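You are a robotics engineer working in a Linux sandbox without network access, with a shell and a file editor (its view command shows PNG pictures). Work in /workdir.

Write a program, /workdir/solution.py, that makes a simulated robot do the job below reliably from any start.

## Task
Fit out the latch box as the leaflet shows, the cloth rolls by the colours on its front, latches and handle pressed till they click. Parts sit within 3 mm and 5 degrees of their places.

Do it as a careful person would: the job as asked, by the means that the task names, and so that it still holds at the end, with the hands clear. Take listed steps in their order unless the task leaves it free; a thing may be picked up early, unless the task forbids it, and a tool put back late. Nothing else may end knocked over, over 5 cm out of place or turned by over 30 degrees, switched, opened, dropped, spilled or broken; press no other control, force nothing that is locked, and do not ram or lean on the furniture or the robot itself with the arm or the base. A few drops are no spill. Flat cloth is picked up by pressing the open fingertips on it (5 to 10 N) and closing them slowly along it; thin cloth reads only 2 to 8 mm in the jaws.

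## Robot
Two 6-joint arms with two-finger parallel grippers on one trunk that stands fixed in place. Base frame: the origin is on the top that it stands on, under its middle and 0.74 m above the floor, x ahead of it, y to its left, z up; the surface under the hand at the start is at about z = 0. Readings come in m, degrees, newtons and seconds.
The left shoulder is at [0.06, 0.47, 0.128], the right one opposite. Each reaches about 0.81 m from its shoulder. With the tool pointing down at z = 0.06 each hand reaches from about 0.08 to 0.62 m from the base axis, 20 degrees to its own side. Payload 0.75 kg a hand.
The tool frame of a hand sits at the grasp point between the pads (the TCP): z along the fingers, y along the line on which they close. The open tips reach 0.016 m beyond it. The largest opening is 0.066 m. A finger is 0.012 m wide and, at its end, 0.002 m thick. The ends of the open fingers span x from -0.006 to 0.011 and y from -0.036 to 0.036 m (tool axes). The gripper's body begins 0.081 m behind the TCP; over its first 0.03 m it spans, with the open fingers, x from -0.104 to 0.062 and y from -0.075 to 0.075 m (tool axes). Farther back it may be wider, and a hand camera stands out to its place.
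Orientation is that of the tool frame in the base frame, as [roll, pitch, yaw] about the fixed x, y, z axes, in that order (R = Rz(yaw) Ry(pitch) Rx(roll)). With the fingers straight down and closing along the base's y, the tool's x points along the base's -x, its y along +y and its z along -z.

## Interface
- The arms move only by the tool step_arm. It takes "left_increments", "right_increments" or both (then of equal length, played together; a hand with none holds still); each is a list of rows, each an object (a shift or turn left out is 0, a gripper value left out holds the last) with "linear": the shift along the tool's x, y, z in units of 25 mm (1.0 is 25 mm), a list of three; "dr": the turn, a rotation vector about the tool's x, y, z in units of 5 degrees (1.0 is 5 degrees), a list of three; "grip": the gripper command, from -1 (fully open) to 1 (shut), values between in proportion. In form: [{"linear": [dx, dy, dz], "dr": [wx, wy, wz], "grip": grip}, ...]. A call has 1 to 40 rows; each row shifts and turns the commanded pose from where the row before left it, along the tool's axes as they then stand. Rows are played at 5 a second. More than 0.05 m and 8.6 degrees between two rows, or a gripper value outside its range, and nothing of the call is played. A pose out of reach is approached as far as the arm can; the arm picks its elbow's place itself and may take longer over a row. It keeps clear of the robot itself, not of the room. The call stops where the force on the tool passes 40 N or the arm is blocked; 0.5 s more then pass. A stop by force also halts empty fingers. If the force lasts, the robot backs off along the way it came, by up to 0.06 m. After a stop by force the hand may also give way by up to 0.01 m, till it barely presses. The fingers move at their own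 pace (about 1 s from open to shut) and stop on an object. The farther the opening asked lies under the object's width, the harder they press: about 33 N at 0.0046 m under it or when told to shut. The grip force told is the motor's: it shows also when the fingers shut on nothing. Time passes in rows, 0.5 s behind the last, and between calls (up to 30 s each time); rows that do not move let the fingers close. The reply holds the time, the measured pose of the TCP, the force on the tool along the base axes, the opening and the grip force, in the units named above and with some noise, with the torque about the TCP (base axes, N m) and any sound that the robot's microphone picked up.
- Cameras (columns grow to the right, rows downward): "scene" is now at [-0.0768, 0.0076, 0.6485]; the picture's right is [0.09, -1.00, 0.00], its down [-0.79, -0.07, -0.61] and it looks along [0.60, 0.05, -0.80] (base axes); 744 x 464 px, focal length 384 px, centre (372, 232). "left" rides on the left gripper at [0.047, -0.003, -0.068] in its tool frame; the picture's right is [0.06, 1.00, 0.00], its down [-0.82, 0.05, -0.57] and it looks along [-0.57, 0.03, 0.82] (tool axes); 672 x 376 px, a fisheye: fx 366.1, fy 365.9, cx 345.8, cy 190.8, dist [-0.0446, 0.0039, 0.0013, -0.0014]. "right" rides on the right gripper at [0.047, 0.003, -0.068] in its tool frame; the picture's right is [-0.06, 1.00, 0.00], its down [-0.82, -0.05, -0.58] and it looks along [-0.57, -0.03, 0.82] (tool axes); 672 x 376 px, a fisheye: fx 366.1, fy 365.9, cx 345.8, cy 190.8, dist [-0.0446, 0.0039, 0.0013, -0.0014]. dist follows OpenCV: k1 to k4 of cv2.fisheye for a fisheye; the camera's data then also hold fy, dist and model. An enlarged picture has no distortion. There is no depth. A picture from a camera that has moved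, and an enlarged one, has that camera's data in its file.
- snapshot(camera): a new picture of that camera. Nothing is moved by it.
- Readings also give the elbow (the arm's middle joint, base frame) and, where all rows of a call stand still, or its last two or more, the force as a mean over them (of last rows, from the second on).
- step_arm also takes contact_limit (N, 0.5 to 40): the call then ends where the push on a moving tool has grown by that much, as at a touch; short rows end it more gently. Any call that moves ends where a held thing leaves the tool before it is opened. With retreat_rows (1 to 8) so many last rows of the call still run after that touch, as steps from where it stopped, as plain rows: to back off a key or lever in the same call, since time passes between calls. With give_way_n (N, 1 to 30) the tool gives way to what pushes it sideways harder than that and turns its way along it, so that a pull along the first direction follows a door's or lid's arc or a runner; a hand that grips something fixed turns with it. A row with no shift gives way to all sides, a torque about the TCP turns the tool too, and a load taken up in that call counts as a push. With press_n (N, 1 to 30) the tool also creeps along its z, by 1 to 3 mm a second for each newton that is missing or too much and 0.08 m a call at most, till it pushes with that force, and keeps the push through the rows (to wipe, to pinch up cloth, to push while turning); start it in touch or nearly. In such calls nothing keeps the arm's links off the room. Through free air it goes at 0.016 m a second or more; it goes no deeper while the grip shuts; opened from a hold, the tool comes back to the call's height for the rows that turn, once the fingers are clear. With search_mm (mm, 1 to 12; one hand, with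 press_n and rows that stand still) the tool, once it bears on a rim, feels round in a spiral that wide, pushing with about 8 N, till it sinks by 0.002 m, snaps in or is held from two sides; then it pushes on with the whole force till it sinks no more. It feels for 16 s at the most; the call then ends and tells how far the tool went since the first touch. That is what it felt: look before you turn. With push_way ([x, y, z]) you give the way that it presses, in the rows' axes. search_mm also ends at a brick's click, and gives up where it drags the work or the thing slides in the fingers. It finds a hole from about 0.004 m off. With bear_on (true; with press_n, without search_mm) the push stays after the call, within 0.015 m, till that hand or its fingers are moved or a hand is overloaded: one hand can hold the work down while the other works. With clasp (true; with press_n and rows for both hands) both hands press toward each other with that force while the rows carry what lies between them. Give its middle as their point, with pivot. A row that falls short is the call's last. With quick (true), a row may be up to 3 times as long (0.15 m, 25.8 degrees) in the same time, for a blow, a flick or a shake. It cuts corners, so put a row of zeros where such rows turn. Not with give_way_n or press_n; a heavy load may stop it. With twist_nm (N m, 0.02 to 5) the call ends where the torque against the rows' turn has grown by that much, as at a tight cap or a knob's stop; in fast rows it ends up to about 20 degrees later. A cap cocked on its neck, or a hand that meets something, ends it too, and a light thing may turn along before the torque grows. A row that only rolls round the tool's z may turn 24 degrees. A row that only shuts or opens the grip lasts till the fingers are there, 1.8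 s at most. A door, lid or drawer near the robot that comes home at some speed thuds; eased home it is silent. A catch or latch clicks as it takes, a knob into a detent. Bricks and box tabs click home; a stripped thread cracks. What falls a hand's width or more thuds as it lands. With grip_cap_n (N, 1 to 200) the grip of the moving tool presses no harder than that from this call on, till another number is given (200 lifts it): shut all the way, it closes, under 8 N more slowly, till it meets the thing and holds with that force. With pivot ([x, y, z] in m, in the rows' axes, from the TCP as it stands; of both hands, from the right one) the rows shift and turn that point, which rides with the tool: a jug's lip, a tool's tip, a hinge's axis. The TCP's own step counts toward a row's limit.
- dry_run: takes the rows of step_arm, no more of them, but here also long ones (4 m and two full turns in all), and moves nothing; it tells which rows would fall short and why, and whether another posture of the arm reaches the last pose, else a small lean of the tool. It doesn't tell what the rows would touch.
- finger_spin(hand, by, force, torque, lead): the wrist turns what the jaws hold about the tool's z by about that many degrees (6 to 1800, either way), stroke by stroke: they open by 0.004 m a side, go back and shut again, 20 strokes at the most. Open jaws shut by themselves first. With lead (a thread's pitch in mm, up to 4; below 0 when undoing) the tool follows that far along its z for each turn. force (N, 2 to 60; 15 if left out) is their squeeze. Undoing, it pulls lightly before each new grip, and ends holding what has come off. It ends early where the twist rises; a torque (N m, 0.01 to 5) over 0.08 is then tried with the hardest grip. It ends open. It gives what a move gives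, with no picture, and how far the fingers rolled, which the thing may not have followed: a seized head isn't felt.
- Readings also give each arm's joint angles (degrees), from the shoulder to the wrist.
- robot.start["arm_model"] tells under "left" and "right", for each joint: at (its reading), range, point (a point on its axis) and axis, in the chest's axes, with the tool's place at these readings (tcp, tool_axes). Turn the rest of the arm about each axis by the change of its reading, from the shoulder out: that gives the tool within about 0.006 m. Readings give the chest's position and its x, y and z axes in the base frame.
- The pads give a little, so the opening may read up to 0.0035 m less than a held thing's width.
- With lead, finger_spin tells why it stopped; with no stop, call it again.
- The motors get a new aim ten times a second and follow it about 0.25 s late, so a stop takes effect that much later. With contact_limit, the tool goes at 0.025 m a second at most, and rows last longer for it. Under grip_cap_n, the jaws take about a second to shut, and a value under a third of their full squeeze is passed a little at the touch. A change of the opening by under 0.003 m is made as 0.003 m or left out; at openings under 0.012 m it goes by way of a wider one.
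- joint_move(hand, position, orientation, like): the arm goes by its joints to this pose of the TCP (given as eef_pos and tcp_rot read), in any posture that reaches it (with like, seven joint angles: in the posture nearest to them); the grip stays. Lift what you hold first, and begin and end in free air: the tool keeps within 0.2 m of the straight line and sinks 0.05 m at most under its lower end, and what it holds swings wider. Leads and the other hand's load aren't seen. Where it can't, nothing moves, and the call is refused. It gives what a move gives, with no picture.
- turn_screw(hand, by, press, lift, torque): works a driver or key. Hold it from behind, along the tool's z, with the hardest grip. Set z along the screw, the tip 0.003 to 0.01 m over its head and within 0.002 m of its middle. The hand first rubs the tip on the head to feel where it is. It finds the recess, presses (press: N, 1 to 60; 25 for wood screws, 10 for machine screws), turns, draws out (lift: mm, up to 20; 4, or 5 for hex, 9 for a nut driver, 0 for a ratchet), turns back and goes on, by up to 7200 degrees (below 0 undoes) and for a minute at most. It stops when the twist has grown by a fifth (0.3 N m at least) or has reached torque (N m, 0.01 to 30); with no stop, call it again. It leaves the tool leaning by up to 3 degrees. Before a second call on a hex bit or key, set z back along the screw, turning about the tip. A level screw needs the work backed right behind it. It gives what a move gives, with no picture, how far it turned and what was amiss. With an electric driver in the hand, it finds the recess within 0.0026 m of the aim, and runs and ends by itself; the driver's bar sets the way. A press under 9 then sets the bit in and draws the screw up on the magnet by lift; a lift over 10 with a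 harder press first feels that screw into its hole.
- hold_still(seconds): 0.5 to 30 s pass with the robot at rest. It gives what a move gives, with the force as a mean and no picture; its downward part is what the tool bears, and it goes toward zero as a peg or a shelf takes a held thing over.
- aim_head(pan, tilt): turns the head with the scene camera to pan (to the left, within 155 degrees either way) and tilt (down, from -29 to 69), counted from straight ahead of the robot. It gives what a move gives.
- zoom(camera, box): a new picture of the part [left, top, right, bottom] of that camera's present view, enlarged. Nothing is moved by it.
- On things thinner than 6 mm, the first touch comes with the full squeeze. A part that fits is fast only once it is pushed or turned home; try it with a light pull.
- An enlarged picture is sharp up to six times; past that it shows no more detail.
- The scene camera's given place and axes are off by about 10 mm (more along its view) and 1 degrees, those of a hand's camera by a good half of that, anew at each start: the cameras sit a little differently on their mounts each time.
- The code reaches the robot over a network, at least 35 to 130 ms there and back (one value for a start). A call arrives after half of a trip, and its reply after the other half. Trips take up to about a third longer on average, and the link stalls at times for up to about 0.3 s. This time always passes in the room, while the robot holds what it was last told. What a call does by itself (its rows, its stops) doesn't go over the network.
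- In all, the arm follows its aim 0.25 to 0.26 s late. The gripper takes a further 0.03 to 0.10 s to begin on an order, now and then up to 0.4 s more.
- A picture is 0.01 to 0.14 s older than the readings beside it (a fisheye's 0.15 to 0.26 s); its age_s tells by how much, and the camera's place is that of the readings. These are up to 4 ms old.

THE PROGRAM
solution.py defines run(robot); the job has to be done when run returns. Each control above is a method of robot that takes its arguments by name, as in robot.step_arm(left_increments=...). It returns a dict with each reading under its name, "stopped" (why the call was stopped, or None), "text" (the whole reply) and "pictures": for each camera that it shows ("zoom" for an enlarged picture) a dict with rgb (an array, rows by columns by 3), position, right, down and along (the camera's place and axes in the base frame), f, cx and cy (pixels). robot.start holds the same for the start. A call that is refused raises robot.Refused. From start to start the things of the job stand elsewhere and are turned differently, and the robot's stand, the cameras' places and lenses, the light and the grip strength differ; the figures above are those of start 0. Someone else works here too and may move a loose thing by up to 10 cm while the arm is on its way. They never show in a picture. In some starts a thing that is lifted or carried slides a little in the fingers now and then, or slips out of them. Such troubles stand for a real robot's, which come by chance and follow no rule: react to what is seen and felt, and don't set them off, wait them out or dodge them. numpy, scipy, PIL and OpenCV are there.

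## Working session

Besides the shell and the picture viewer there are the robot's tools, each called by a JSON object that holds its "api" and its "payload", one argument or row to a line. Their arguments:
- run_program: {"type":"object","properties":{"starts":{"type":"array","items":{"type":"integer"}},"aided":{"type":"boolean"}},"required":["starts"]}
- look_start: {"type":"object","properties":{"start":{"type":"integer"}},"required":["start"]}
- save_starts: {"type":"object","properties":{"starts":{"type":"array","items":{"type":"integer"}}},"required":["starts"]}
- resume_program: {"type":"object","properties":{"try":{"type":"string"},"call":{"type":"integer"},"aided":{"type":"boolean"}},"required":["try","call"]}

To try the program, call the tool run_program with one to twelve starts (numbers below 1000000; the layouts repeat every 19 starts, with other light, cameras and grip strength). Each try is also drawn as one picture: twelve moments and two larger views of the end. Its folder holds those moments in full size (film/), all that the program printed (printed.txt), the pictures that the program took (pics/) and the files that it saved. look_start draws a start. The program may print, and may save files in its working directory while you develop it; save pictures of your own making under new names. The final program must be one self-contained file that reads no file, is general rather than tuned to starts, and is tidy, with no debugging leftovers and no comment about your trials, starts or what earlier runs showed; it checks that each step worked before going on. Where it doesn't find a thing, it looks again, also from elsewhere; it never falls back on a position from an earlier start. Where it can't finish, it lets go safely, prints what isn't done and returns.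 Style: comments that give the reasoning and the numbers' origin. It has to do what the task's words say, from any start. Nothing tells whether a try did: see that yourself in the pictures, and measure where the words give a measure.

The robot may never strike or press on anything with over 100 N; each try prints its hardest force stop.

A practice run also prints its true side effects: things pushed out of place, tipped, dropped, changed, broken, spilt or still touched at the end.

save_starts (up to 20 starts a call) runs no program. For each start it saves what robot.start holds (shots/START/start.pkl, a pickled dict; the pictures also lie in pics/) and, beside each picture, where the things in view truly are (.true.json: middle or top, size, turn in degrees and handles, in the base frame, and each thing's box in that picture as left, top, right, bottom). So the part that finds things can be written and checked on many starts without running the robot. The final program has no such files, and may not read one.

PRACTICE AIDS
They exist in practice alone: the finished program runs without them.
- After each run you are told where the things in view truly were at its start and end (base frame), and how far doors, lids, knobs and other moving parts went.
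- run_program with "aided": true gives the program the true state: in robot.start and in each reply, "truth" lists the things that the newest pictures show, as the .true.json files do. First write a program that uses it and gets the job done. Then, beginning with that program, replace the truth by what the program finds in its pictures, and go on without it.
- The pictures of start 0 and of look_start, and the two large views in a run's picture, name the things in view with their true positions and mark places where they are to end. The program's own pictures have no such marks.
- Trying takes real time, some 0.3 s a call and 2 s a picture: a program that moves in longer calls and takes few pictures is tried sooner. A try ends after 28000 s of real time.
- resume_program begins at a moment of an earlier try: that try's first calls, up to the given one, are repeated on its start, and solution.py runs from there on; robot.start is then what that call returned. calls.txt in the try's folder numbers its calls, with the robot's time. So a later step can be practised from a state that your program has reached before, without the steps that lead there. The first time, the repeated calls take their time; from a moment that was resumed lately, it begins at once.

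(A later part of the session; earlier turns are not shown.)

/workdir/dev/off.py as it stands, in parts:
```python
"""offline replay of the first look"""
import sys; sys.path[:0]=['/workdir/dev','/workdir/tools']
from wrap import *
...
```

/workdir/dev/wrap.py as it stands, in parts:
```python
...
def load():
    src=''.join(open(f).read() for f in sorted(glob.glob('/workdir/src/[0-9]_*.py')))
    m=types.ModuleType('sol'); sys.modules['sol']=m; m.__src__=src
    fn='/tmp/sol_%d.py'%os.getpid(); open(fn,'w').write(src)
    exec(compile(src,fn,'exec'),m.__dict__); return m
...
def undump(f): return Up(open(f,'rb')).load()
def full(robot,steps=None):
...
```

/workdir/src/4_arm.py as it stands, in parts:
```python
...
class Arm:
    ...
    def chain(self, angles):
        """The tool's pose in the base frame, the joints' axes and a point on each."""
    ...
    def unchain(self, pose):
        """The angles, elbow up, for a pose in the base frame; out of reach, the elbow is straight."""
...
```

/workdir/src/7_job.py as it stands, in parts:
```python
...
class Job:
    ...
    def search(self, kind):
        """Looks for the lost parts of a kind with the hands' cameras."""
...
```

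```bash
cd /workdir; cat src/7_job.py; cat dev/wrap.py
```

```text
# -------------------------------------------------------------------------------------- the job

class Job:
    # Where each hand looks at the kit before it works: x, y towards its side, z, heading inwards.
    LOOKOUTS = [(60, 240, 235, 90), (-40, 130, 215, 45), (-30, 310, 200, 15), (110, 330, 190, 60), (0, 200, 230, 70)]
    # Where it looks for parts that the scene camera does not show.
    SEARCHES = [(x, y, 190, heading) for y in (400, 260, 110) for x, heading in ((-40, 0), (100, 20), (60, 100))]
    TOLERANCE = (2.5, 4.0)  # the task's 3 mm and 5 degrees, less the error of a measurement
    PATIENCE = 12           # moves and setbacks in a row that fill no place

    def __init__(self, robot):
        self.link = Link(robot)
        self.arms = [Arm(self.link, name) for name in ("right", "left")]
        self.scene = Scene(self.link, self.arms)
        self.planner = Planner(self.scene)
        self.attempts = 0
        self.wary = True  # till the kit has been looked over anew, any doubt is a reason to do that

    # ---- getting about and looking

    def prepare(self):
        for arm in self.arms:
            # The fingers' edges need a light background, which other spots may offer.
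            for shift in ((0, 0, 0), (45, 0, 0), (-30, 0, 30), (0, 0, 50)):
                arm.go_to_park(shift)
                if arm.find_mount():
                    break
            else:
                raise Stuck(f"the {arm.name} hand's camera does not show its fingers")
        self.scene.find_kit()
        self.scene.take_stock()
        for arm in self.arms[::-1]:
            self.calibrate(arm)
            self.park(arm)

    @staticmethod
    def lookout(arm, x, y, z, heading):
        side = np.sign(arm.shoulder[1])
        return at(x, side * y, z, yaw=-side * heading) @ DOWN

    def calibrate(self, arm):
        """Learns the arm's errors from high up, where some centimetres of them do no harm."""
        good = 0
        for pose in (self.lookout(arm, *lookout) for lookout in self.LOOKOUTS):
            if good < 4 and arm.effort(pose) < np.inf:
                arm.follow(arm.sweep(arm.pose, pose))
                good += self.scene.look(arm, self.scene.pictures(arm))
        if good < 3:
            raise Stuck(f"the {arm.name} hand's camera does not recognise the kit")

    def travel(self, arm, goal):
        for other in self.arms:
            if other is not arm:
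                self.park(other)
        arm.follow(self.planner.route(arm, goal))

    def park(self, arm):
        if not arm.is_parked():
            arm.follow(self.planner.route(arm, arm.base @ arm.parked()))

    def search(self, kind):
        """Looks for the lost parts of a kind with the hands' cameras."""
        for arm, lookout in itertools.product(self.arms, self.SEARCHES):
            lost = [part for part in self.scene.loose() if part.kind is kind and part.sureness < CERTAIN]
            pose = self.lookout(arm, *lookout)
            if lost and arm.effort(pose) < 5:
                self.travel(arm, pose)
                views = self.scene.pictures(arm)
                self.scene.look(arm, views)
                self.scene.survey(views, lost)

    def recover(self, kind):
        """Takes the hands away and finds the loose parts anew, at least those of one kind."""
        views = []
        for arm in self.arms:
            if arm.load:
                self.put_aside(arm)
            if not arm.is_parked():
                views = self.scene.pictures(arm)
                if not self.scene.look(arm, views):
                    views = []
                self.park(arm)
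        self.scene.survey([self.scene.close_up(tile) for tile in Scene.TILES] + views, self.scene.loose())
        self.search(kind)
        self.wary = False

    def around(self, part, pose, margin):
        """Points that frame a close-up of a part at a pose."""
        points = carry(pose, part.shape.skin)
        return np.r_[points - margin, points + margin]

    def see_resting(self, arm, part, margin=None, least=0.5):
        """Finds the part where it should stand; with a margin round it, in the scene camera too."""
        views = self.scene.pictures(arm, margin and self.around(part, part.pose, margin))
        self.scene.sight(arm, views, part, [part.resting(0.6, 0.5), part.resting(2, 2), part.resting(5, 6)])
        part.sureness = min(part.agreement, 1)
        if part.paint == DARK:  # shadows can pass for such a part's outline, but not for its paint
            self.scene.judge(part, views[:1], [self.scene.paint_map(views[0])])
        if part.sureness < least:
            if part.sureness < 0.4:
                part.misses.append(part.pose)
            raise Setback(f"the {part.kind.name} is not seen where it was")

    def see_held(self, arm):
        """Finds the part in the fingers: where it was, or where a slide explains the pictures better."""
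        part = arm.load
        if not arm.holds():
            raise Setback(f"the {part.kind.name} has slipped out of the fingers")
        part.pose = arm.pose @ arm.grip
        views = self.scene.pictures(arm, self.around(part, part.pose, 30))
        # Between the pads it can slide two ways, and turn about the line on which they close.
        doubts = [part.doubt_about(arm.pose @ PAD, (shift, 0.35, shift), (lean, spin, lean))
                  for shift, spin, lean in ((0.6, 0.6, 0.5), (3, 4, 1), (8, 15, 1))]
        self.scene.sight(arm, views, part, doubts)
        if part.agreement < 0.45:
            raise Setback(f"the {part.kind.name} is not seen in the fingers")
        arm.grip = inverse(arm.pose) @ part.pose

    def show_face(self, arm, pose):
        """Turns a held plate to the scene camera near a pose: edge-on, a turn in its own plane hardly shows."""
        pivot = at(*pose[:3, 3])
        sight = unit(pose[:2, 3] - self.scene.whole.pose[:2, 3])
        turned = [pivot @ at(yaw=yaw) @ inverse(pivot) @ pose for yaw in range(-60, 61, 15)]
        best = min(turned, key=lambda pose: arm.effort(pose @ inverse(arm.grip)) - 8 * abs(pose[:2, 1] @ sight))
        self.travel(arm, best @ inverse(arm.grip))
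        self.see_held(arm)

    # ---- handling a part

    def grasp(self, part, transfer):
        hold, arm, part.pose = transfer.hold, transfer.hold.arm, transfer.source
        arm.set_opening(hold.opening)
        self.travel(arm, part.pose @ hold.pose @ at(z=-APPROACH))
        self.see_resting(arm, part, 70, least=0.7 if self.wary else 0.6)
        if self.scene.changed and self.wary:
            raise Setback("a part near the hand has been moved")
        arm.settle(part.pose @ hold.pose @ at(z=-22), PAD[:3, 3], 1.2)
        try:
            arm.glide(part.pose @ hold.pose)
            self.see_resting(arm, part)
            arm.settle(part.pose @ hold.pose, PAD[:3, 3], 0.8)
            arm.set_opening(0)
            arm.load, arm.width, arm.grip = part, hold.width, inverse(arm.pose) @ part.pose
            arm.grip[1, 3] = inverse(hold.pose)[1, 3]  # the fingers centre it
            if not arm.holds():
                raise Setback(f"the fingers missed the {part.kind.name}")
        except Setback:
            self.let_go(arm, hold.opening)
            raise

    def let_go(self, arm, opening):
        arm.load = None
        arm.set_opening(opening)
        arm.glide(arm.pose @ at(z=-APPROACH))

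    def put(self, arm, target):
        """Sets the held part down at the target, sighting it over its guides first."""
        part, kind, depth = arm.load, arm.load.kind, arm.load.kind.guide_depth(target)

        def over(height):
            return at(z=height) @ target @ inverse(arm.grip)

        def way_to(height):
            return target[:3, 3] + [0, 0, height] - (arm.pose @ arm.grip)[:3, 3]

        def height():
            return -way_to(0)[2]

        if np.greater(apart(arm.pose @ arm.grip, target), (5, 8)).any():
            if kind is SHORT and kind.on_box(target):
                self.show_face(arm, at(z=depth + 28) @ target)
            self.travel(arm, over(depth + 14))
            self.see_held(arm)
            skin = carry(over(0), arm.gripper(arm.opening + 4).skin)
            if arm.effort(over(0)) == np.inf or clearance(skin, self.scene.obstacles(arm, but=part)) < -0.5:
                raise Setback(f"the {kind.name} has slid too far in the fingers")
            if depth:
                arm.settle(over(depth + 5), arm.grip[:3, 3], 1.5 * kind.play)
                self.see_held(arm)
                arm.settle(over(depth + 3), arm.grip[:3, 3], 0.6 * kind.play)
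        stalls = 0
        while height() > 5.5:
            if depth and height() > depth - 4:
                # The first 8 mm of the guides are the hard part, and get the finest kind of move.
                level = depth - 8
                arm.nudge(arm.grip[:3, 3], way_to(level), free=False)
            else:
                level = max(height() - 18, 3)
                arm.glide(over(level), step=4, free=False)
            if height() > level + 2.5:
                stalls += 1
                if stalls > 3:
                    raise Setback(f"the {kind.name} does not go in")
                self.see_held(arm)
                arm.feel(arm.grip[:3, 3], way_to(max(height() - 6, level)), radius=0.5 + 0.5 * stalls)
        if depth and not kind.snaps:
            # Just over the floor of its place it is free to be centred.
            self.see_held(arm)
            arm.settle(over(3), arm.grip[:3, 3], 0.7)
        arm.nudge(arm.grip[:3, 3], way_to(0), free=False, force=2)
        self.see_held(arm)
        if depth and np.greater(kind.apart(part.pose, target), np.add(self.TOLERANCE, 1.5 * kind.snaps)).any():
            raise Setback(f"the {kind.name} does not sit right")

    def persist(self, arm, target, tries=3):
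        """Puts the held part at the target, drawing it back out and trying again if need be."""
        for left in range(tries)[::-1]:
            try:
                return self.put(arm, target)
            except Setback as setback:
                if not arm.holds():
                    raise
                sunk = target[2, 3] + arm.load.kind.rise(target) - (arm.pose @ arm.grip)[2, 3]
                if sunk > 0:
                    arm.glide(at(z=sunk) @ arm.pose, step=4, free=False)
                if not left:
                    raise
                print(f"Trying again: {setback}.")

    def release(self, arm, target):
        """Lets go of the part at the target, and sees that it stays there."""
        part = arm.load
        self.let_go(arm, min(arm.width + 10, OPEN))
        part.askew = False
        if not (part.kind.snaps and part.kind.on_box(target)):
            part.pose = slid(target, part.pose)  # it has settled on the floor of its place
        self.see_resting(arm, part, 30)

    def put_aside(self, arm):
        """Frees a hand whose part has fallen or will not go where it should."""
        if arm.holds():
            haven = self.planner.aside(arm)
            self.persist(arm, haven)
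            self.release(arm, haven)
        else:
            arm.load.pose, arm.load = None, None

    def press(self, arm):
        """Pushes the held part home, harder each time till it clicks."""
        clicks, angles = self.link.clicks, arm.angles
        try:
            for force in (12, 16, 19, 22, 25, 28):  # push fits take up to 24 N
                if self.link.clicks == clicks:
                    arm.drive([angles] * 2, free=False, force=force)
        except Setback as stop:
            print(f"While pressing: {stop}.")
        arm.drive([arm.angles] * 2, free=False)

    # ---- the leaflet's steps

    def sits(self, place, part):
        if part.pose is None or part.sureness < LIKELY:
            return False
        off = part.kind.apart(part.pose, self.scene.box.pose @ place.pose)
        # The catch of a part that has clicked sets its place more finely than the cameras can tell.
        return part.clicked and off[0] < 5 if part.kind.snaps else np.less(off, self.TOLERANCE).all()

    def parts_for(self, place):
        return [part for part in self.scene.loose()
                if (part.kind, part.paint) == (place.kind, place.paint) and part.pose is not None]

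    def tick_off(self, places):
        """Notes each of these places in which its part is seen to sit, and gives whether there is one."""
        for place in places:
            place.part = next((part for part in self.parts_for(place) if self.sits(place, part)), None)
            if place.part:
                place.part.fitted, self.attempts, self.wary = True, 0, True
        return any(place.part for place in places)

    def advance(self, places):
        """Brings one part to, or nearer to, the first of these places for which there is a way."""
        for place in places:
            target = self.scene.target(place)
            for part in sorted(self.parts_for(place), key=lambda part: apart(part.pose, target)[0]):
                if part.sureness < CERTAIN and self.wary:
                    raise Setback(f"the {part.kind.name} has not been seen clearly")
                if not part.clicked and (transfer := self.planner.plan(part, target)):
                    return self.move(part, transfer, home=part.kind.apart(transfer.target, target)[0] < 5)
        raise Setback(f"no part for {places[0].name} is found or within reach")

    def move(self, part, transfer, home):
        arm, kind = transfer.hold.arm, part.kind
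        regrip = np.less(apart(transfer.source, transfer.target), (5, 8)).all()
        self.grasp(part, transfer)
        if not regrip:
            arm.glide(at(z=kind.rise(part.pose)) @ arm.pose)
        clicks = self.link.clicks
        self.persist(arm, transfer.target)
        # A leaning or stretched arm pushes badly; then the part is taken again with a better hold.
        if kind.snaps and home and self.link.clicks == clicks and (regrip or arm.effort(arm.pose) < 1.8):
            self.press(arm)
        part.clicked = kind.snaps and self.link.clicks > clicks
        part.pose = arm.pose @ arm.grip
        self.release(arm, transfer.target)

    def inspect(self, kinds):
        """Looks at the fitted parts of these kinds with the hands away, and opens each place that is amiss."""
        for arm in self.arms:
            self.park(arm)
        places = [place for step in self.scene.steps for place in step if place.kind in kinds]
        view = self.scene.close_up(grid((-60, 60), (-165, 165), (10, 165)))
        self.scene.survey([view], [place.part for place in places])
        for place in places:
            if not self.sits(place, place.part):
                place.part.fitted, place.part = False, None
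        if not all(place.part for place in places):
            raise Setback("a part that was fitted is no longer seen in its place")

    def work(self):
        upset = False
        while True:
            places = next(filter(None, self.scene.open_places()), None)
            try:
                if upset and places:
                    self.recover(places[0].kind)
                upset = False
                if not places:
                    return self.inspect([LID, LATCH, HANDLE])
                if self.tick_off(places):
                    continue
                if places[0].kind is LID and self.wary:
                    self.inspect([ROLL])
                self.advance(places)
            except Setback as setback:
                print(f"Setback: {setback}.")
                upset = True
            self.attempts += 1
            if self.attempts > self.PATIENCE:
                raise Stuck("too many tries have failed")

    def withdraw(self):
        """Puts down what a hand still holds, as well as that goes, and takes the hands away."""
        for arm in self.arms:
            with suppress(Setback, Stuck):
                if arm.load:
                    self.put_aside(arm)
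            with suppress(Setback):
                if arm.load:
                    self.let_go(arm, min(arm.width + 10, OPEN))
                if self.scene.parts:
                    self.park(arm)


def run(robot):
    job = Job(robot)
    try:
        job.prepare()
        job.work()
    except (Setback, Stuck) as trouble:
        print(f"Giving up: {trouble}.")
        job.withdraw()
    missing = [place.name for step in job.scene.open_places() for place in step]
    print(f"Not done: {', '.join(missing)}." if missing else "The box is fitted out.")
"""development wrapper: logs and overlays"""
import os,sys,time,pickle,traceback,warnings; warnings.simplefilter("ignore")
os.environ['OPENBLAS_NUM_THREADS']='1'
import numpy as np, cv2, glob, types
cv2.setNumThreads(1)
np.set_printoptions(precision=2,suppress=True,linewidth=200)
def load():
    src=''.join(open(f).read() for f in sorted(glob.glob('/workdir/src/[0-9]_*.py')))
    m=types.ModuleType('sol'); sys.modules['sol']=m; m.__src__=src
    fn='/tmp/sol_%d.py'%os.getpid(); open(fn,'w').write(src)
    exec(compile(src,fn,'exec'),m.__dict__); return m
S=load(); LOG=None; N=[0]; STATE={'clock':0,'save':True,'truth':None}
def log(*a):
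    global LOG
    if LOG is None: LOG=open('log.txt','w')
    print('%6.1f %5.1f'%(STATE['clock'],time.process_time()),*a,file=LOG,flush=True)
def pp(P):
    if P is None: return 'None'
    e=S.Rotation.from_matrix(P[:3,:3]).as_euler('xyz',degrees=True)
    return '(%.1f %.1f %.1f | %.1f %.1f %.1f)'%(*P[:3,3],*e)
def tw(x): return '[%.2f %.2f %.2f | %.2f %.2f %.2f]'%(*x[:3],*np.degrees(x[3:]))
def overlay(fit,k=1.5):
    ims=[]
    for v in fit.views:
        im=cv2.resize(np.clip(v.image[...,::-1],0,255).astype(np.uint8),None,fx=k,fy=k,interpolation=cv2.INTER_CUBIC)
        for view,body,P,D,w in fit.marks:
            if view is not v: continue
            c=(0,0,255) if isinstance(body,S.Part) else (0,255,0) if body.doubt is None else (255,80,0)
            for u in (v.project(S.carry(body.pose,P))+.5)*k-.5: cv2.circle(im,(int(round(u[0]*4)),int(round(u[1]*4))),4,c,-1,cv2.LINE_AA,2)
        ims.append(im)
    w=max(i.shape[1] for i in ims)
    return np.vstack([np.pad(i,((0,0),(0,w-i.shape[1]),(0,0))) for i in ims])
def name(b):
    for k in (S.LONG,S.SHORT,S.ROLL,S.LID,S.LATCH,S.HANDLE):
        if b.shape is k.shape: return k.name.split()[-1 if k is S.ROLL else 0]
    return b.kind.name if isinstance(b,S.Part) else 'board' if b.shape is S.BOARD else 'box' if b.shape is S.BOX else 'hand' if len(b.shape.planes) else 'cam' if not len(b.shape.edges) else 'fing'
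def things(r):
    T=r.get('truth')
    return T.get('things') if isinstance(T,dict) else T
def truth(sc,views,p):
    T=getattr(views[-1],'truth',None) or getattr(views[0],'truth',None)
    if not T: return ''
    for t in T:
        if 'latch box' in t.get('name',''): STATE['boxtrue']=np.array(t['centre'])*1000
    key=p.kind.name.split()[-1] if p.kind in (S.ROLL,S.LID,S.HANDLE) else p.kind.name
    T=[t for t in T if key in t.get('name','') and 'box' not in t['name'] and 'centre' in t]
    if not T: return ''
    if 'origin' not in STATE: return ''
    mid=S.carry(p.pose,p.shape.corners.reshape(-1,3).max(0)*[0,0,.5])+STATE['origin']
    t=min(T,key=lambda t:np.linalg.norm(np.array(t['centre'])*1000-mid))
    return 'ERR %s'%(mid-np.array(t['centre'])*1000).round(1)
def patch():
    c0=S.Link.call
    def call(self,control,**a):
        r=c0(self,control,**a); STATE['truth']=things(r); return r
    S.Link.call=call
    p0=S.Planner.plan
    def plan(self,part,target):
        t=time.process_time(); T=p0(self,part,target)
        log('=====',part.kind.name,pp(part.pose),'->',pp(target),'%.1fs'%(time.process_time()-t),T and (T.hold.arm.name,'cost %.1f'%T.cost,'via',pp(T.target),'tilt %.0f %.0f'%(S.tilt(T.source@T.hold.pose),S.tilt(T.target@T.hold.pose)),'bend %.0f %.0f'%tuple(np.degrees(T.hold.arm.angles_for(P@T.hold.pose)[2]) for P in (T.source,T.target))))
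        return T
    S.Planner.plan=plan
    def pr(*a): log('PRINT',*a); dump('setback%04d'%STATE['clock'],STATE['job']); print('%.0f'%STATE['clock'],str(a[0])[:90])
    S.print=pr
    f0=S.Fit.__init__
    def report(fit,caller,before,t,tag=''):
        bodies=fit.bodies; N[0]+=1
        log(f'fit {N[0]:03d} {caller}{tag} {time.process_time()-t:.1f}s',' '.join(f'{name(b)}'+(f' {b.seen}/{b.match:.2f}' if b.seen else '')+(tw(S.twist(p,b.pose)) if b.doubt is not None else '') for b,p in zip(bodies,before) if b.doubt is not None or b.seen and (name(b)=='board' or b.match<0.6)))
        if STATE['save']: cv2.imwrite(f'f{N[0]:03d}.jpg',overlay(fit),[1,80])
    def init(self,views,bodies):
        before=[b.pose for b in bodies]; t=time.process_time(); f0(self,views,bodies)
        caller=sys._getframe(1).f_code.co_name
        if caller=='best_fit': STATE['fits'].append(self); return
        if caller=='measure' and not STATE.get('all'): return
        if caller=='sight': log('     slid?',f'{bodies[0].seen}/{bodies[0].match:.2f}',tw(S.twist(before[0],bodies[0].pose))); return
        report(self,caller,before,t)
    S.Fit.__init__=init
    b0=S.best_fit
    def best_fit(views,bodies,*a,**k):
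        STATE['fits']=[]; before=[b.pose for b in bodies]; t=time.process_time(); w=b0(views,bodies,*a,**k)
        report(STATE['fits'][w],sys._getframe(1).f_code.co_name,before,t,' W%d '%w+'/'.join('%.2f'%f.match for f in STATE['fits'])); return w
    S.best_fit=best_fit
    m0=S.Link.move
    def move(self,control,**a):
        r=m0(self,control,**a); STATE['clock']=r['clock']; STATE['n']=STATE.get('n',0)+1
        known=('clock','left_','right_','chest','head pan','truth','The joints allow','From here')
        extra=[l for l in r['text'].split('\n') if l.strip() and not l.startswith(known) and 'joints allow' not in l]
        if extra or r['stopped']: log('   <<',control,r['stopped'],extra)
        return r
    S.Link.move=move
    v0=S.View.__init__
    def vinit(self,pic):
        v0(self,pic); self.pic=pic; self.truth=STATE['truth']
    S.View.__init__=vinit
    a0=S.Arm.drive
    r0=S.Arm.rows_to; REC=STATE.setdefault('rec',[])
    def rows_to(self,commands):
        STATE['cmds']=np.array([self.unchain(c) for c in commands]); return r0(self,commands)
    S.Arm.rows_to=rows_to
    def drive(self,path,*a,**k):
        start=self.angles; c0=self.unchain(self.command); t0=STATE['clock']; fv=self.friction.values.copy()
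        try: return a0(self,path,*a,**k)
        finally:
            REC.append(dict(arm=self.name,start=start,c0=c0,path=np.array(path),cmds=STATE['cmds'],end=self.angles,load=self.load.kind.name if self.load else None,args=(a,k),t0=t0,t1=STATE['clock'],fv=fv,lev=self.levers(self.angles),by=sys._getframe(2).f_code.co_name+'/'+sys._getframe(3).f_code.co_name,F=self.link.readings[self.name+'_force'],M=self.link.readings[self.name+'_moment'],J=self.motion(self.angles)))
            pass
            rd=self.link.readings; G=self.pose_of(path[-1]); f=sys._getframe(1); names=[]
            while f and len(names)<3:
                if f.f_code.co_name!='follow': names.append(f.f_code.co_name)
                f=f.f_back
            log('  '+'/'.join(names[::-1]),f'{self.name[0]} n={len(path)} to',pp(G),'off',tw(S.twist(G,self.pose)),'F',np.array(rd[self.name+'_force']).round(),'op %.1f'%self.opening,('load '+pp(self.pose@self.grip)) if self.load else '')
    S.Arm.drive=drive
    l0=S.Scene.look
    def look(self,arm,views,parts=()):
        r=l0(self,arm,views,parts)
        if not r or self.changed: log('     look',r,'CHANGED'*bool(self.changed))
        return r
    S.Scene.look=look
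    g0=S.Scene.sight
    def sight(self,arm,views,part,doubts):
        os.makedirs('sights',exist_ok=True); dump('sights/%03d'%(N[0]+1),self,arm,views,part,doubts,dict(origin=STATE.get('origin'),by=sys._getframe(1).f_code.co_name+'/'+sys._getframe(2).f_code.co_name,clock=STATE['clock']))
        g0(self,arm,views,part,doubts)
        log('     sight',part.kind.name,pp(part.pose),'%.2f'%part.agreement,truth(self,views,part))
    S.Scene.sight=sight
    s0=S.Scene.survey
    def survey(self,views,*a,**k):
        if STATE.setdefault('surveys',0)<12: STATE['surveys']+=1; dump('survey%03d'%(N[0]+1),STATE['job'],views,*a)
        t=time.process_time(); s0(self,views,*a,**k); log('survey %.1fs'%(time.process_time()-t))
        for p in a[0]:
            log('    ',p.kind.name,p.paint,pp(p.pose),p.seen,'%.2f %.2f'%(p.match,p.sureness))
        f=types.SimpleNamespace(views=views,bodies=[p for p in self.parts if p.pose is not None]); S.Fit.sample(f); N[0]+=1
        log('survey picture',N[0]); cv2.imwrite(f'f{N[0]:03d}.jpg',overlay(f,1),[1,88])
    S.Scene.survey=survey

def _kind(n): return next(k for k in (S.LONG,S.SHORT,S.ROLL,S.LID,S.LATCH,S.HANDLE) if k.name==n)
S.Kind.__reduce__=lambda k:(_kind,(k.name,))
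S.Link.__getstate__=lambda l:dict(robot=None,clicks=0,readings={k:v for k,v in l.readings.items() if k!='pictures'})
def _vstate(v):
    d=dict(v.__dict__); d['_edge_maps']={}; d['image']=cv2.imencode('.jpg',np.clip(v.image,0,255).round().astype(np.uint8),[cv2.IMWRITE_JPEG_QUALITY,98,cv2.IMWRITE_JPEG_SAMPLING_FACTOR,cv2.IMWRITE_JPEG_SAMPLING_FACTOR_444])[1]; d.pop('pic',None); return d
def _vset(v,d): v.__dict__.update(d); v.image=(v.image if v.image.ndim==3 else cv2.imdecode(v.image,1)).astype(np.float32)
S.View.__getstate__=_vstate; S.View.__setstate__=_vset
SHARED={'BOX':S.BOX,'BOARD':S.BOARD,**{k.name:k.shape for k in (S.LONG,S.SHORT,S.ROLL,S.LID,S.LATCH,S.HANDLE)}}
class Pk(pickle.Pickler):
    def persistent_id(self,o):
        if isinstance(o,S.Shape): return next((k for k,v in SHARED.items() if v is o),None)
class Up(pickle.Unpickler):
    def persistent_load(self,k): return SHARED[k]
def dump(tag,*things): Pk(open(f'{tag}.pkl','wb')).dump(things)
def undump(f): return Up(open(f,'rb')).load()
def full(robot,steps=None):
    patch(); j0=S.Job.__init__
    def jinit(self,robot):
        j0(self,robot); STATE['job']=self
        if steps: self.scene.steps=[self.scene.steps[k] for k in steps]
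    S.Job.__init__=jinit
    T=things(robot.start)
    if T:
        t=[t for t in T if 'long' in t['name']]
        if t: STATE['origin']=np.array([241,round((t[0]['centre'][1]*1000+311)/50)*50-6,0])
    try: S.run(robot)
    except Exception: log(traceback.format_exc()); print(traceback.format_exc()[-160:])
    pickle.dump(STATE['rec'],open('rec.pkl','wb'))
```

```bash
cd /workdir; cat > solution.py <<'E'
import sys; sys.path.insert(0,'/workdir/dev')
from wrap import *
def run(robot): full(robot)
E
cat > /tmp/pp.py <<'E'
import sys; sys.path.insert(0,'/workdir/dev')
from wrap import *
import re
out=pickle.load(open('/workdir/runs/021_start0/probe.pkl','rb'))
job=undump(sorted(glob.glob('/workdir/runs/020_start45/setback*.pkl'))[0])[0]
arm=job.arms[0]
print(arm.shoulder,arm.lengths)
seen=set()
for tag,poses,t in out:
    line=[l for l in t.splitlines() if 'short' in l or 'REFUSED' in l]
    m=re.search(r"would fall short: row ([\d, ]+)",t)
    why=re.findall(r"\(?row (\d+): ([^;)]*)",t)
    if not m: print(tag,'ok',t[:60].replace('\n',' ') if 'ok' not in seen else ''); seen.add('ok'); continue
    k=int(m.group(1).split(',')[0])
    P=poses[k-1]
    a=arm.unchain(P); _,_,pts=arm.chain(a)
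    print(tag,'row',k,why[:1],'tcp',P[:3,3].round(),'wrist',pts[4].round(),'ang',np.degrees(a).round())
E
python /tmp/pp.py | cut -c1-210
```

```text
[  59.9 -470.   128. ] [305.89 300.04 199.81]
('foot', -20, 0, 0, 30) row 33 [('33', "the arm would meet the robot's body")] tcp [ 192. -518.   30.] wrist [ 192. -518.  230.] ang [-20. -18. 147.   0.  51. -20.]
('foot', -20, 0, 0, 60) row 35 [('35', "the arm would meet the robot's body")] tcp [ 182. -514.   60.] wrist [ 182. -514.  260.] ang [-20. -26. 144.   0.  61. -20.]
('foot', -20, 0, 0, 110) ok every row is in reach
('foot', -20, 0, 12, 60) row 34 [('34', "the arm would meet the robot's body")] tcp [ 187. -516.   60.] wrist [ 146. -516.  255.] ang [-28. -35. 149.   7.  56. -32.]
('foot', -20, 0, -12, 60) row 36 [('36', "the arm would meet the robot's body")] tcp [ 178. -513.   60.] wrist [ 219. -513.  255.] ang [-15. -16. 140.  -3.  68. -13.]
('foot', -20, 0, 35, 60) row 28 [('28', "the arm would meet the robot's body")] tcp [ 215. -526.   60.] wrist [ 101. -526.  224.] ang [-54. -40. 158.  39.  47. -77.]
('foot', -20, 0, -35, 60) row 35 [('35', "the arm would meet the robot's body")] tcp [ 182. -514.   60.] wrist [ 297. -514.  224.] ang [-11.   5. 129.  -6.  80.  -8.]
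('foot', -20, 90, 0, 30) row 26 [('26', "the arm would meet the robot's body")] tcp [ 225. -530.   30.] wrist [ 225. -530.  230.] ang [ -20.   -9.  141.    0.   48. -110.]
('foot', -20, 90, 0, 60) row 28 [('28', "the arm would meet the robot's body")] tcp [ 215. -526.   60.] wrist [ 215. -526.  260.] ang [ -20.  -17.  139.    0.   57. -110.]
('foot', -20, 90, 0, 110) ok 
('foot', -20, 90, 12, 60) row 28 [('28', "the arm would meet the robot's body")] tcp [ 215. -526.   60.] wrist [ 215. -568.  255.] ang [ -32.  -12.  137.   11.   62. -128.]
('foot', -20, 90, -12, 60) row 27 [('27', "the arm would meet the robot's body")] tcp [ 220. -528.   60.] wrist [ 220. -487.  255.] ang [ -6. -17. 140. -14.  56. -88.]
('foot', -20, 90, 35, 60) row 29 [('29', "the arm would meet the robot's body")] tcp [ 211. -525.   60.] wrist [ 211. -639.  224.] ang [ -48.    2.  132.   23.   75. -150.]
('foot', -20, 90, -35, 60) row 26 [('26', "the arm would meet the robot's body")] tcp [ 225. -530.   60.] wrist [ 225. -415.  224.] ang [ 18.  -8. 142. -37.  64. -50.]
('foot', -20, -90, 0, 30) row 26 [('26', "the arm would meet the robot's body")] tcp [ 225. -530.   30.] wrist [ 225. -530.  230.] ang [-20.  -9. 141.  -0.  48.  70.]
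('foot', -20, -90, 0, 60) row 28 [('28', "the arm would meet the robot's body")] tcp [ 215. -526.   60.] wrist [ 215. -526.  260.] ang [-20. -17. 139.  -0.  57.  70.]
('foot', -20, -90, 0, 110) ok 
('foot', -20, -90, 12, 60) row 27 [('27', "the arm would meet the robot's body")] tcp [ 220. -528.   60.] wrist [ 220. -487.  255.] ang [ -6. -17. 140. -14.  56.  92.]
('foot', -20, -90, -12, 60) row 28 [('28', "the arm would meet the robot's body")] tcp [ 215. -526.   60.] wrist [ 215. -568.  255.] ang [-32. -12. 137.  11.  62.  52.]
('foot', -20, -90, 35, 60) row 26 [('26', "the arm would meet the robot's body")] tcp [ 225. -530.   60.] wrist [ 225. -415.  224.] ang [ 18.  -8. 142. -37.  64. 130.]
('foot', -20, -90, -35, 60) row 29 [('29', "the arm would meet the robot's body")] tcp [ 211. -525.   60.] wrist [ 211. -639.  224.] ang [-48.   2. 132.  23.  75.  30.]
('foot', 10, 0, 0, 30) row 34 [('34', "the arm would meet the robot's body")] tcp [ 193. -447.   30.] wrist [ 193. -447.  230.] ang [ 10. -19. 148.  -0.  51.  10.]
('foot', 10, 0, 0, 60) row 36 [('36', "the arm would meet the robot's body")] tcp [ 183. -448.   60.] wrist [ 183. -448.  260.] ang [ 10. -27. 145.  -0.  62.  10.]
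('foot', 10, 0, 0, 110) ok 
('foot', 10, 0, 12, 60) row 35 [('35', "the arm would meet the robot's body")] tcp [ 188. -447.   60.] wrist [ 147. -447.  255.] ang [ 15. -38. 150.  -4.  56.  16.]
('foot', 10, 0, -12, 60) row 37 [('37', "the arm would meet the robot's body")] tcp [ 178. -449.   60.] wrist [ 220. -449.  255.] ang [  7. -17. 140.   2.  69.   7.]
('foot', 10, 0, 35, 60) row 29 [('29', "the arm would meet the robot's body")] tcp [ 218. -442.   60.] wrist [ 103. -442.  224.] ang [ 33. -48. 159. -28.  42.  49.]
('foot', 10, 0, -35, 60) row 36 [('36', "the arm would meet the robot's body")] tcp [ 183. -448.   60.] wrist [ 298. -448.  224.] ang [  5.   4. 130.   3.  81.   4.]
('foot', 10, 90, 0, 30) row 28 [('28', "the arm would meet the robot's body")] tcp [ 223. -441.   30.] wrist [ 223. -441.  230.] ang [ 10. -11. 143.   0.  49. -80.]
('foot', 10, 90, 0, 60) row 30 [('30', "the arm would meet the robot's body")] tcp [ 213. -443.   60.] wrist [ 213. -443.  260.] ang [ 10. -19. 141.   0.  58. -80.]
('foot', 10, 90, 0, 110) ok 
('foot', 10, 90, 12, 60) row 30 [('30', "the arm would meet the robot's body")] tcp [ 213. -443.   60.] wrist [ 213. -485.  255.] ang [  -5.  -19.  142.   14.   59. -103.]
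('foot', 10, 90, -12, 60) row 30 [('30', "the arm would meet the robot's body")] tcp [ 213. -443.   60.] wrist [ 213. -402.  255.] ang [ 24. -15. 139. -12.  62. -59.]
('foot', 10, 90, 35, 60) row 28 [('28', "the arm would meet the robot's body")] tcp [ 223. -441.   60.] wrist [ 223. -556.  224.] ang [ -28.   -6.  140.   33.   68. -137.]
('foot', 10, 90, -35, 60) row 30 [('30', "the arm would meet the robot's body")] tcp [ 213. -443.   60.] wrist [ 213. -328.  224.] ang [ 43.  -1. 136. -26.  73. -33.]
('foot', 10, -90, 0, 30) row 28 [('28', "the arm would meet the robot's body")] tcp [ 223. -441.   30.] wrist [ 223. -441.  230.] ang [ 10. -11. 143.  -0.  49. 100.]
('foot', 10, -90, 0, 60) row 30 [('30', "the arm would meet the robot's body")] tcp [ 213. -443.   60.] wrist [ 213. -443.  260.] ang [ 10. -19. 141.  -0.  58. 100.]
('foot', 10, -90, 0, 110) ok 
('foot', 10, -90, 12, 60) row 30 [('30', "the arm would meet the robot's body")] tcp [ 213. -443.   60.] wrist [ 213. -402.  255.] ang [ 24. -15. 139. -12.  62. 121.]
('foot', 10, -90, -12, 60) row 30 [('30', "the arm would meet the robot's body")] tcp [ 213. -443.   60.] wrist [ 213. -485.  255.] ang [ -5. -19. 142.  14.  59.  77.]
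('foot', 10, -90, 35, 60) row 30 [('30', "the arm would meet the robot's body")] tcp [ 213. -443.   60.] wrist [ 213. -328.  224.] ang [ 43.  -1. 136. -26.  73. 147.]
('foot', 10, -90, -35, 60) row 28 [('28', "the arm would meet the robot's body")] tcp [ 223. -441.   60.] wrist [ 223. -556.  224.] ang [-28.  -6. 140.  33.  68.  43.]
('foot', 45, 0, 0, 30) row 27 [('27', "the arm would meet the robot's body")] tcp [ 180. -350.   30.] wrist [ 180. -350.  230.] ang [ 45. -10. 142.  -0.  48.  45.]
('foot', 45, 0, 0, 60) row 30 [('30', "the arm would meet the robot's body")] tcp [ 170. -360.   60.] wrist [ 170. -360.  260.] ang [ 45. -19. 141.  -0.  58.  45.]
('foot', 45, 0, 0, 110) ok 
('foot', 45, 0, 12, 60) row 28 [('28', "the arm would meet the robot's body")] tcp [ 177. -353.   60.] wrist [ 135. -353.  255.] ang [ 57. -23. 144. -13.  53.  64.]
('foot', 45, 0, -12, 60) row 30 [('30', "the arm would meet the robot's body")] tcp [ 170. -360.   60.] wrist [ 211. -360.  255.] ang [ 36. -11. 136.   8.  65.  32.]
('foot', 45, 0, 35, 60) row 24 [('24', "the arm would meet the robot's body")] tcp [ 191. -339.   60.] wrist [  76. -339.  224.] ang [ 83. -18. 149. -45.  54. 111.]
('foot', 45, 0, -35, 60) row 31 [('31', "the arm would meet the robot's body")] tcp [ 166. -364.   60.] wrist [ 281. -364.  224.] ang [ 26.   6. 129.  15.  79.  18.]
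('foot', 45, 90, 0, 30) row 28 [('28', "the arm would meet the robot's body")] tcp [ 177. -353.   30.] wrist [ 177. -353.  230.] ang [ 45. -11. 143.   0.  49. -45.]
('foot', 45, 90, 0, 60) row 31 [('31', "the arm would meet the robot's body")] tcp [ 166. -364.   60.] wrist [ 166. -364.  260.] ang [ 45. -20. 142.   0.  59. -45.]
('foot', 45, 90, 0, 110) ok 
('foot', 45, 90, 12, 60) row 29 [('29', "the arm would meet the robot's body")] tcp [ 173. -357.   60.] wrist [ 173. -398.  255.] ang [ 32. -24. 144.  13.  54. -65.]
('foot', 45, 90, -12, 60) row 32 [('32', "the arm would meet the robot's body")] tcp [ 163. -367.   60.] wrist [ 163. -326.  255.] ang [ 54. -13. 138.  -8.  65. -32.]
('foot', 45, 90, 35, 60) row 24 [('24', "the arm would meet the robot's body")] tcp [ 191. -339.   60.] wrist [ 191. -454.  224.] ang [   7.  -18.  149.   45.   54. -111.]
('foot', 45, 90, -35, 60) row 32 [('32', "the arm would meet the robot's body")] tcp [ 163. -367.   60.] wrist [ 163. -253.  224.] ang [ 65.   5. 129. -15.  78. -18.]
('foot', 45, -90, 0, 30) row 28 [('28', "the arm would meet the robot's body")] tcp [ 177. -353.   30.] wrist [ 177. -353.  230.] ang [ 45. -11. 143.  -0.  49. 135.]
('foot', 45, -90, 0, 60) row 31 [('31', "the arm would meet the robot's body")] tcp [ 166. -364.   60.] wrist [ 166. -364.  260.] ang [ 45. -20. 142.  -0.  59. 135.]
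('foot', 45, -90, 0, 110) ok 
('foot', 45, -90, 12, 60) row 32 [('32', "the arm would meet the robot's body")] tcp [ 163. -367.   60.] wrist [ 163. -326.  255.] ang [ 54. -13. 138.  -8.  65. 148.]
('foot', 45, -90, -12, 60) row 29 [('29', "the arm would meet the robot's body")] tcp [ 173. -357.   60.] wrist [ 173. -398.  255.] ang [ 32. -24. 144.  13.  54. 115.]
('foot', 45, -90, 35, 60) row 33 [('33', "the arm would meet the robot's body")] tcp [ 159. -371.   60.] wrist [ 159. -256.  224.] ang [ 65.   4. 130. -14.  78. 162.]
('foot', 45, -90, -35, 60) row 24 [('24', "the arm would meet the robot's body")] tcp [ 191. -339.   60.] wrist [ 191. -454.  224.] ang [  7. -18. 149.  45.  54.  69.]
('foot', 80, 0, 0, 30) row 28 [('28', "the arm would meet the robot's body")] tcp [  89. -308.   30.] wrist [  89. -308.  230.] ang [ 80. -11. 143.  -0.  49.  80.]
('foot', 80, 0, 0, 60) row 30 [('30', "the arm would meet the robot's body")] tcp [  87. -317.   60.] wrist [  87. -317.  260.] ang [ 80. -19. 141.  -0.  58.  80.]
('foot', 80, 0, 0, 110) ok 
('foot', 80, 0, 12, 60) row 29 [('29', "the arm would meet the robot's body")] tcp [  88. -312.   60.] wrist [  46. -312.  255.] ang [ 95. -18. 141. -14.  59. 102.]
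('foot', 80, 0, -12, 60) row 31 [('31', "the arm would meet the robot's body")] tcp [  86. -322.   60.] wrist [ 128. -322.  255.] ang [ 65. -17. 140.  12.  62.  59.]
('foot', 80, 0, 35, 60) row 27 [('27', "the arm would meet the robot's body")] tcp [  90. -303.   60.] wrist [ -25. -303.  224.] ang [117.  -5. 139. -34.  67. 136.]
('foot', 80, 0, -35, 60) row 31 [('31', "the arm would meet the robot's body")] tcp [  86. -322.   60.] wrist [ 201. -322.  224.] ang [ 46.  -2. 136.  26.  73.  33.]
('foot', 80, 90, 0, 30) row 34 [('34', "the arm would meet the robot's body")] tcp [  84. -337.   30.] wrist [  84. -337.  230.] ang [ 80. -19. 148.   0.  51. -10.]
('foot', 80, 90, 0, 60) row 36 [('36', "the arm would meet the robot's body")] tcp [  82. -347.   60.] wrist [  82. -347.  260.] ang [ 80. -27. 145.   0.  62. -10.]
('foot', 80, 90, 0, 110) ok 
('foot', 80, 90, 12, 60) row 35 [('35', "the arm would meet the robot's body")] tcp [  83. -342.   60.] wrist [  83. -384.  255.] ang [ 75. -38. 150.   4.  56. -17.]
('foot', 80, 90, -12, 60) row 37 [('37', "the arm would meet the robot's body")] tcp [  81. -352.   60.] wrist [  81. -310.  255.] ang [ 82. -17. 140.  -2.  69.  -7.]
('foot', 80, 90, 35, 60) row 25 [('25', "the arm would meet the robot's body")] tcp [  91. -293.   60.] wrist [  91. -407.  224.] ang [ 63. -40. 157.  28.  33. -46.]
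('foot', 80, 90, -35, 60) row 36 [('36', "the arm would meet the robot's body")] tcp [  82. -347.   60.] wrist [  82. -232.  224.] ang [ 85.   4. 130.  -3.  81.  -4.]
('foot', 80, -90, 0, 30) row 33 [('33', "the arm would meet the robot's body")] tcp [  85. -332.   30.] wrist [  85. -332.  230.] ang [ 80. -18. 147.  -0.  51. 170.]
('foot', 80, -90, 0, 60) row 35 [('35', "the arm would meet the robot's body")] tcp [  83. -342.   60.] wrist [  83. -342.  260.] ang [ 80. -26. 144.  -0.  61. 170.]
('foot', 80, -90, 0, 110) ok 
('foot', 80, -90, 12, 60) row 37 [('37', "the arm would meet the robot's body")] tcp [  81. -352.   60.] wrist [  81. -310.  255.] ang [ 82. -17. 140.  -2.  69. 173.]
('foot', 80, -90, -12, 60) row 31 [('31', "the arm would meet the robot's body")] tcp [  86. -322.   60.] wrist [  86. -364.  255.] ang [ 76. -31. 148.   4.  52. 164.]
('foot', 80, -90, 35, 60) row 37 [('37', "the arm would meet the robot's body")] tcp [  81. -352.   60.] wrist [  81. -237.  224.] ang [ 85.   4. 131.  -3.  81. 176.]
('foot', 80, -90, -35, 60) row 11 [('11', "the arm would meet the robot's body")] tcp [ 104. -224.   60.] wrist [ 104. -338.  224.] ang [ 72. -17. 148.  35.  18. 131.]
('mast', 0, 90, -56) row 1 [('1', 'joint 6 at its end (1 is at the shoulder')] tcp [330. -56. 155.] wrist [130. -56. 155.] ang [  80.   41.   92.  -97.   83. -137.]
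('mast', 0, 90, -6) row 1 [('1', 'joint 6 at its end (1 is at the shoulder')] tcp [330.  -6. 155.] wrist [130.  -6. 155.] ang [  81.   48.   78.  -95.   83. -143.]
('mast', 0, 90, 44) row 1 [('1', 'joint 6 at its end (1 is at the shoulder')] tcp [330.  44. 155.] wrist [130.  44. 155.] ang [  82.   56.   62.  -94.   83. -151.]
('mast', 0, 90, 94) row 1 [('1', 'joint 6 at its end (1 is at the shoulder')] tcp [330.  94. 155.] wrist [130.  94. 155.] ang [  83.   67.   40.  -92.   83. -162.]
('mast', 0, -90, -56) row 37 [('37', "the arm would meet the robot's body")] tcp [150. -56. 155.] wrist [-50. -56. 155.] ang [105.  42.  90. -80. 101.  43.]
('mast', 0, -90, -6) row 23 [('23', "the arm would meet the robot's body")] tcp [220.  -6. 155.] wrist [ 20.  -6. 155.] ang [ 95.  47.  79. -87.  94.  37.]
('mast', 0, -90, 44) row 24 [('24', "the arm would meet the robot's body")] tcp [215.  44. 155.] wrist [ 15.  44. 155.] ang [ 95.  56.  63. -88.  94.  29.]
('mast', 0, -90, 94) row 24 [('24', "the arm would meet the robot's body")] tcp [215.  94. 155.] wrist [ 15.  94. 155.] ang [ 95.  67.  42. -89.  94.  18.]
('mast', 20, 90, -56) row 1 [('1', 'joint 6 at its end (1 is at the shoulder')] tcp [330. -56. 155.] wrist [ 142. -124.  155.] ang [  77.   32.  108. -117.   69. -125.]
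('mast', 20, 90, -6) row 1 [('1', 'joint 6 at its end (1 is at the shoulder')] tcp [330.  -6. 155.] wrist [142. -74. 155.] ang [  78.   39.   96. -114.   68. -131.]
('mast', 20, 90, 44) row 1 [('1', 'joint 6 at its end (1 is at the shoulder')] tcp [330.  44. 155.] wrist [142. -24. 155.] ang [  80.   46.   83. -110.   67. -137.]
('mast', 20, 90, 94) row 1 [('1', 'joint 6 at its end (1 is at the shoulder')] tcp [330.  94. 155.] wrist [142.  26. 155.] ang [  81.   53.   68. -106.   65. -145.]
('mast', 20, -90, -56) row 36 [('36', "the arm would meet the robot's body")] tcp [155. -56. 155.] wrist [ -33. -124.  155.] ang [105.  33. 107. -94.  87.  50.]
('mast', 20, -90, -6) row 37 [('37', "the arm would meet the robot's body")] tcp [150.  -6. 155.] wrist [-38. -74. 155.] ang [104.  39.  95. -94.  86.  45.]
('mast', 20, -90, 44) row 27 [('27', "the arm would meet the robot's body")] tcp [200.  44. 155.] wrist [ 12. -24. 155.] ang [ 96.  45.  84. -99.  79.  40.]
('mast', 20, -90, 94) row 27 [('27', "the arm would meet the robot's body")] tcp [200.  94. 155.] wrist [ 12.  26. 155.] ang [ 95.  53.  69. -98.  78.  33.]
('mast', 35, 90, -56) row 1 [('1', 'joint 6 at its end (1 is at the shoulder')] tcp [330. -56. 155.] wrist [ 166. -171.  155.] ang [  70.   28.  116. -139.   62. -113.]
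('mast', 35, 90, -6) row 1 [('1', 'joint 6 at its end (1 is at the shoulder')] tcp [330.  -6. 155.] wrist [ 166. -121.  155.] ang [  73.   34.  106. -134.   59. -118.]
('mast', 35, 90, 44) row 1 [('1', 'joint 6 at its end (1 is at the shoulder')] tcp [330.  44. 155.] wrist [166. -71. 155.] ang [  75.   40.   94. -129.   56. -124.]
('mast', 35, 90, 94) row 1 [('1', 'joint 6 at its end (1 is at the shoulder')] tcp [330.  94. 155.] wrist [166. -21. 155.] ang [  77.   47.   80. -124.   54. -131.]
('mast', 35, -90, -56) ok 
('mast', 35, -90, -6) row 34 [('34', "the arm would meet the robot's body")] tcp [165.  -6. 155.] wrist [   1. -121.  155.] ang [ 100.   32.  108. -110.   74.   53.]
('mast', 35, -90, 44) row 38 [('38', "the arm would meet the robot's body")] tcp [145.  44. 155.] wrist [-19. -71. 155.] ang [ 101.   39.   95. -107.   73.   47.]
('mast', 35, -90, 94) row 30 [('30', "the arm would meet the robot's body")] tcp [185.  94. 155.] wrist [ 21. -21. 155.] ang [  95.   45.   84. -110.   67.   43.]
('mast', 50, 90, -56) row 1 [('1', 'joint 4 at its end (1 is at the shoulder')] tcp [330. -56. 155.] wrist [ 202. -209.  155.] ang [  62.   25.  121. -166.   57.  -98.]
('mast', 50, 90, -6) row 1 [('1', "the arm can't take that pose from this posture")] tcp [330.  -6. 155.] wrist [ 202. -159.  155.] ang [  66.   31.  111. -161.   53. -102.]
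('mast', 50, 90, 44) ok 
('mast', 50, 90, 94) row 1 [('1', "the arm can't take that pose from this posture")] tcp [330.  94. 155.] wrist [202. -59. 155.] ang [  71.   43.   88. -150.   45. -112.]
('mast', 50, -90, -56) ok 
('mast', 50, -90, -6) row 39 [('39', "the arm would meet the robot's body")] tcp [140.  -6. 155.] wrist [  12. -159.  155.] ang [  99.   27.  117. -125.   68.   62.]
('mast', 50, -90, 44) row 36 [('36', "the arm would meet the robot's body")] tcp [155.  44. 155.] wrist [  27. -109.  155.] ang [  95.   33.  106. -127.   63.   59.]
('mast', 50, -90, 94) ok 
('mastdown', 0, 0, -100) row 40 [('40', "the arm would meet the robot's body")] tcp [  35. -100.   25.] wrist [  35. -100.  225.] ang [ 94.  25. 102.  -0.  53.  94.]
('mastdown', 0, 0, -6) row 32 [('32', "the arm would meet the robot's body")] tcp [75. -6. 25.] wrist [ 75.  -6. 225.] ang [88. 40. 77. -0. 63. 88.]
('mastdown', 0, 90, -100) ok 
('mastdown', 0, 90, -6) row 27 [('27', "the arm would meet the robot's body")] tcp [100.  -6.  25.] wrist [100.  -6. 225.] ang [85. 40. 77.  0. 63. -5.]
('mastdown', 0, -90, -100) row 32 [('32', 'joint 6 at its end (1 is at the shoulder')] tcp [  75. -100.   25.] wrist [  75. -100.  225.] ang [ 88.  25. 102.  -0.  53. 178.]
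('mastdown', 0, -90, -6) row 27 [('27', "the arm would meet the robot's body")] tcp [100.  -6.  25.] wrist [100.  -6. 225.] ang [ 85.  40.  77.  -0.  63. 175.]
('mastdown', 0, 180, -100) row 1 [('1', 'joint 6 at its end (1 is at the shoulder')] tcp [ 230. -100.   25.] wrist [ 230. -100.  225.] ang [  65.   31.   93.    0.   56. -115.]
('mastdown', 0, 180, -6) row 1 [('1', 'joint 6 at its end (1 is at the shoulder')] tcp [230.  -6.  25.] wrist [230.  -6. 225.] ang [  70.   45.   68.    0.   67. -110.]
('mastdown', 35, 0, -100) row 31 [('31', "the arm would meet the robot's body")] tcp [  80. -100.   25.] wrist [ -35. -100.  189.] ang [104.  31. 101. -38.  64. 127.]
('mastdown', 35, 0, -6) row 21 [('21', "the arm would meet the robot's body")] tcp [130.  -6.  25.] wrist [ 15.  -6. 189.] ang [ 95.  44.  78. -38.  67. 114.]
('mastdown', 35, 90, -100) ok 
('mastdown', 35, 90, -6) row 27 [('27', "the arm would meet the robot's body")] tcp [100.  -6.  25.] wrist [ 100. -121.  189.] ang [ 83.  27. 108.  20.  11. -25.]
('mastdown', 35, -90, -100) row 29 [('29', 'joint 6 at its end (1 is at the shoulder')] tcp [  90. -100.   25.] wrist [ 90.  15. 189.] ang [ 86.  47.  72.  -2.  96. 177.]
('mastdown', 35, -90, -6) row 27 [('27', "the arm would meet the robot's body")] tcp [100.  -6.  25.] wrist [100. 109. 189.] ang [ 86.  68.  32.  -3. 115. 176.]
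('mastdown', 35, 180, -100) row 1 [('1', 'joint 6 at its end (1 is at the shoulder')] tcp [ 230. -100.   25.] wrist [ 345. -100.  189.] ang [  52.   44.   78.   27.   82. -137.]
('mastdown', 35, 180, -6) row 1 [('1', 'joint 6 at its end (1 is at the shoulder')] tcp [230.  -6.  25.] wrist [345.  -6. 189.] ang [  58.   59.   51.   29.   91. -126.]
('mastdown', 55, 0, -100) row 26 [('26', "the arm would meet the robot's body")] tcp [ 105. -100.   25.] wrist [ -59. -100.  140.] ang [108.  39. 100. -54.  74. 140.]
('mastdown', 55, 0, -6) row 8 [('8', "the arm would meet the robot's body")] tcp [195.  -6.  25.] wrist [ 31.  -6. 140.] ang [ 94.  49.  80. -60.  71. 125.]
('mastdown', 55, 90, -100) row 33 [('33', 'joint 6 at its end (1 is at the shoulder')] tcp [  70. -100.   25.] wrist [  70. -264.  140.] ang [  87.   18.  140.  176.   33. -178.]
('mastdown', 55, 90, -6) row 28 [('28', "the arm would meet the robot's body")] tcp [95. -6. 25.] wrist [  95. -170.  140.] ang [  83.   29.  120.  167.   24. -172.]
('mastdown', 55, -90, -100) row 27 [('27', "the arm would meet the robot's body")] tcp [ 100. -100.   25.] wrist [100.  64. 140.] ang [ 86.  61.  56.  -4. 118. 176.]
('mastdown', 55, -90, -6) row 1 [('1', 'joint 5 at its end (1 is at the shoulder')] tcp [230.  -6.  25.] wrist [218. 115. 139.] ang [ 75.  89.   0. -21. 143. 154.]
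('mastdown', 55, 180, -100) row 1 [('1', 'joint 6 at its end (1 is at the shoulder')] tcp [ 230. -100.   25.] wrist [ 394. -100.  140.] ang [  48.   54.   69.   38.   98. -141.]
('mastdown', 55, 180, -6) row 1 [('1', 'joint 6 at its end (1 is at the shoulder')] tcp [230.  -6.  25.] wrist [394.  -6. 140.] ang [  54.   70.   39.   44.  106. -127.]
```

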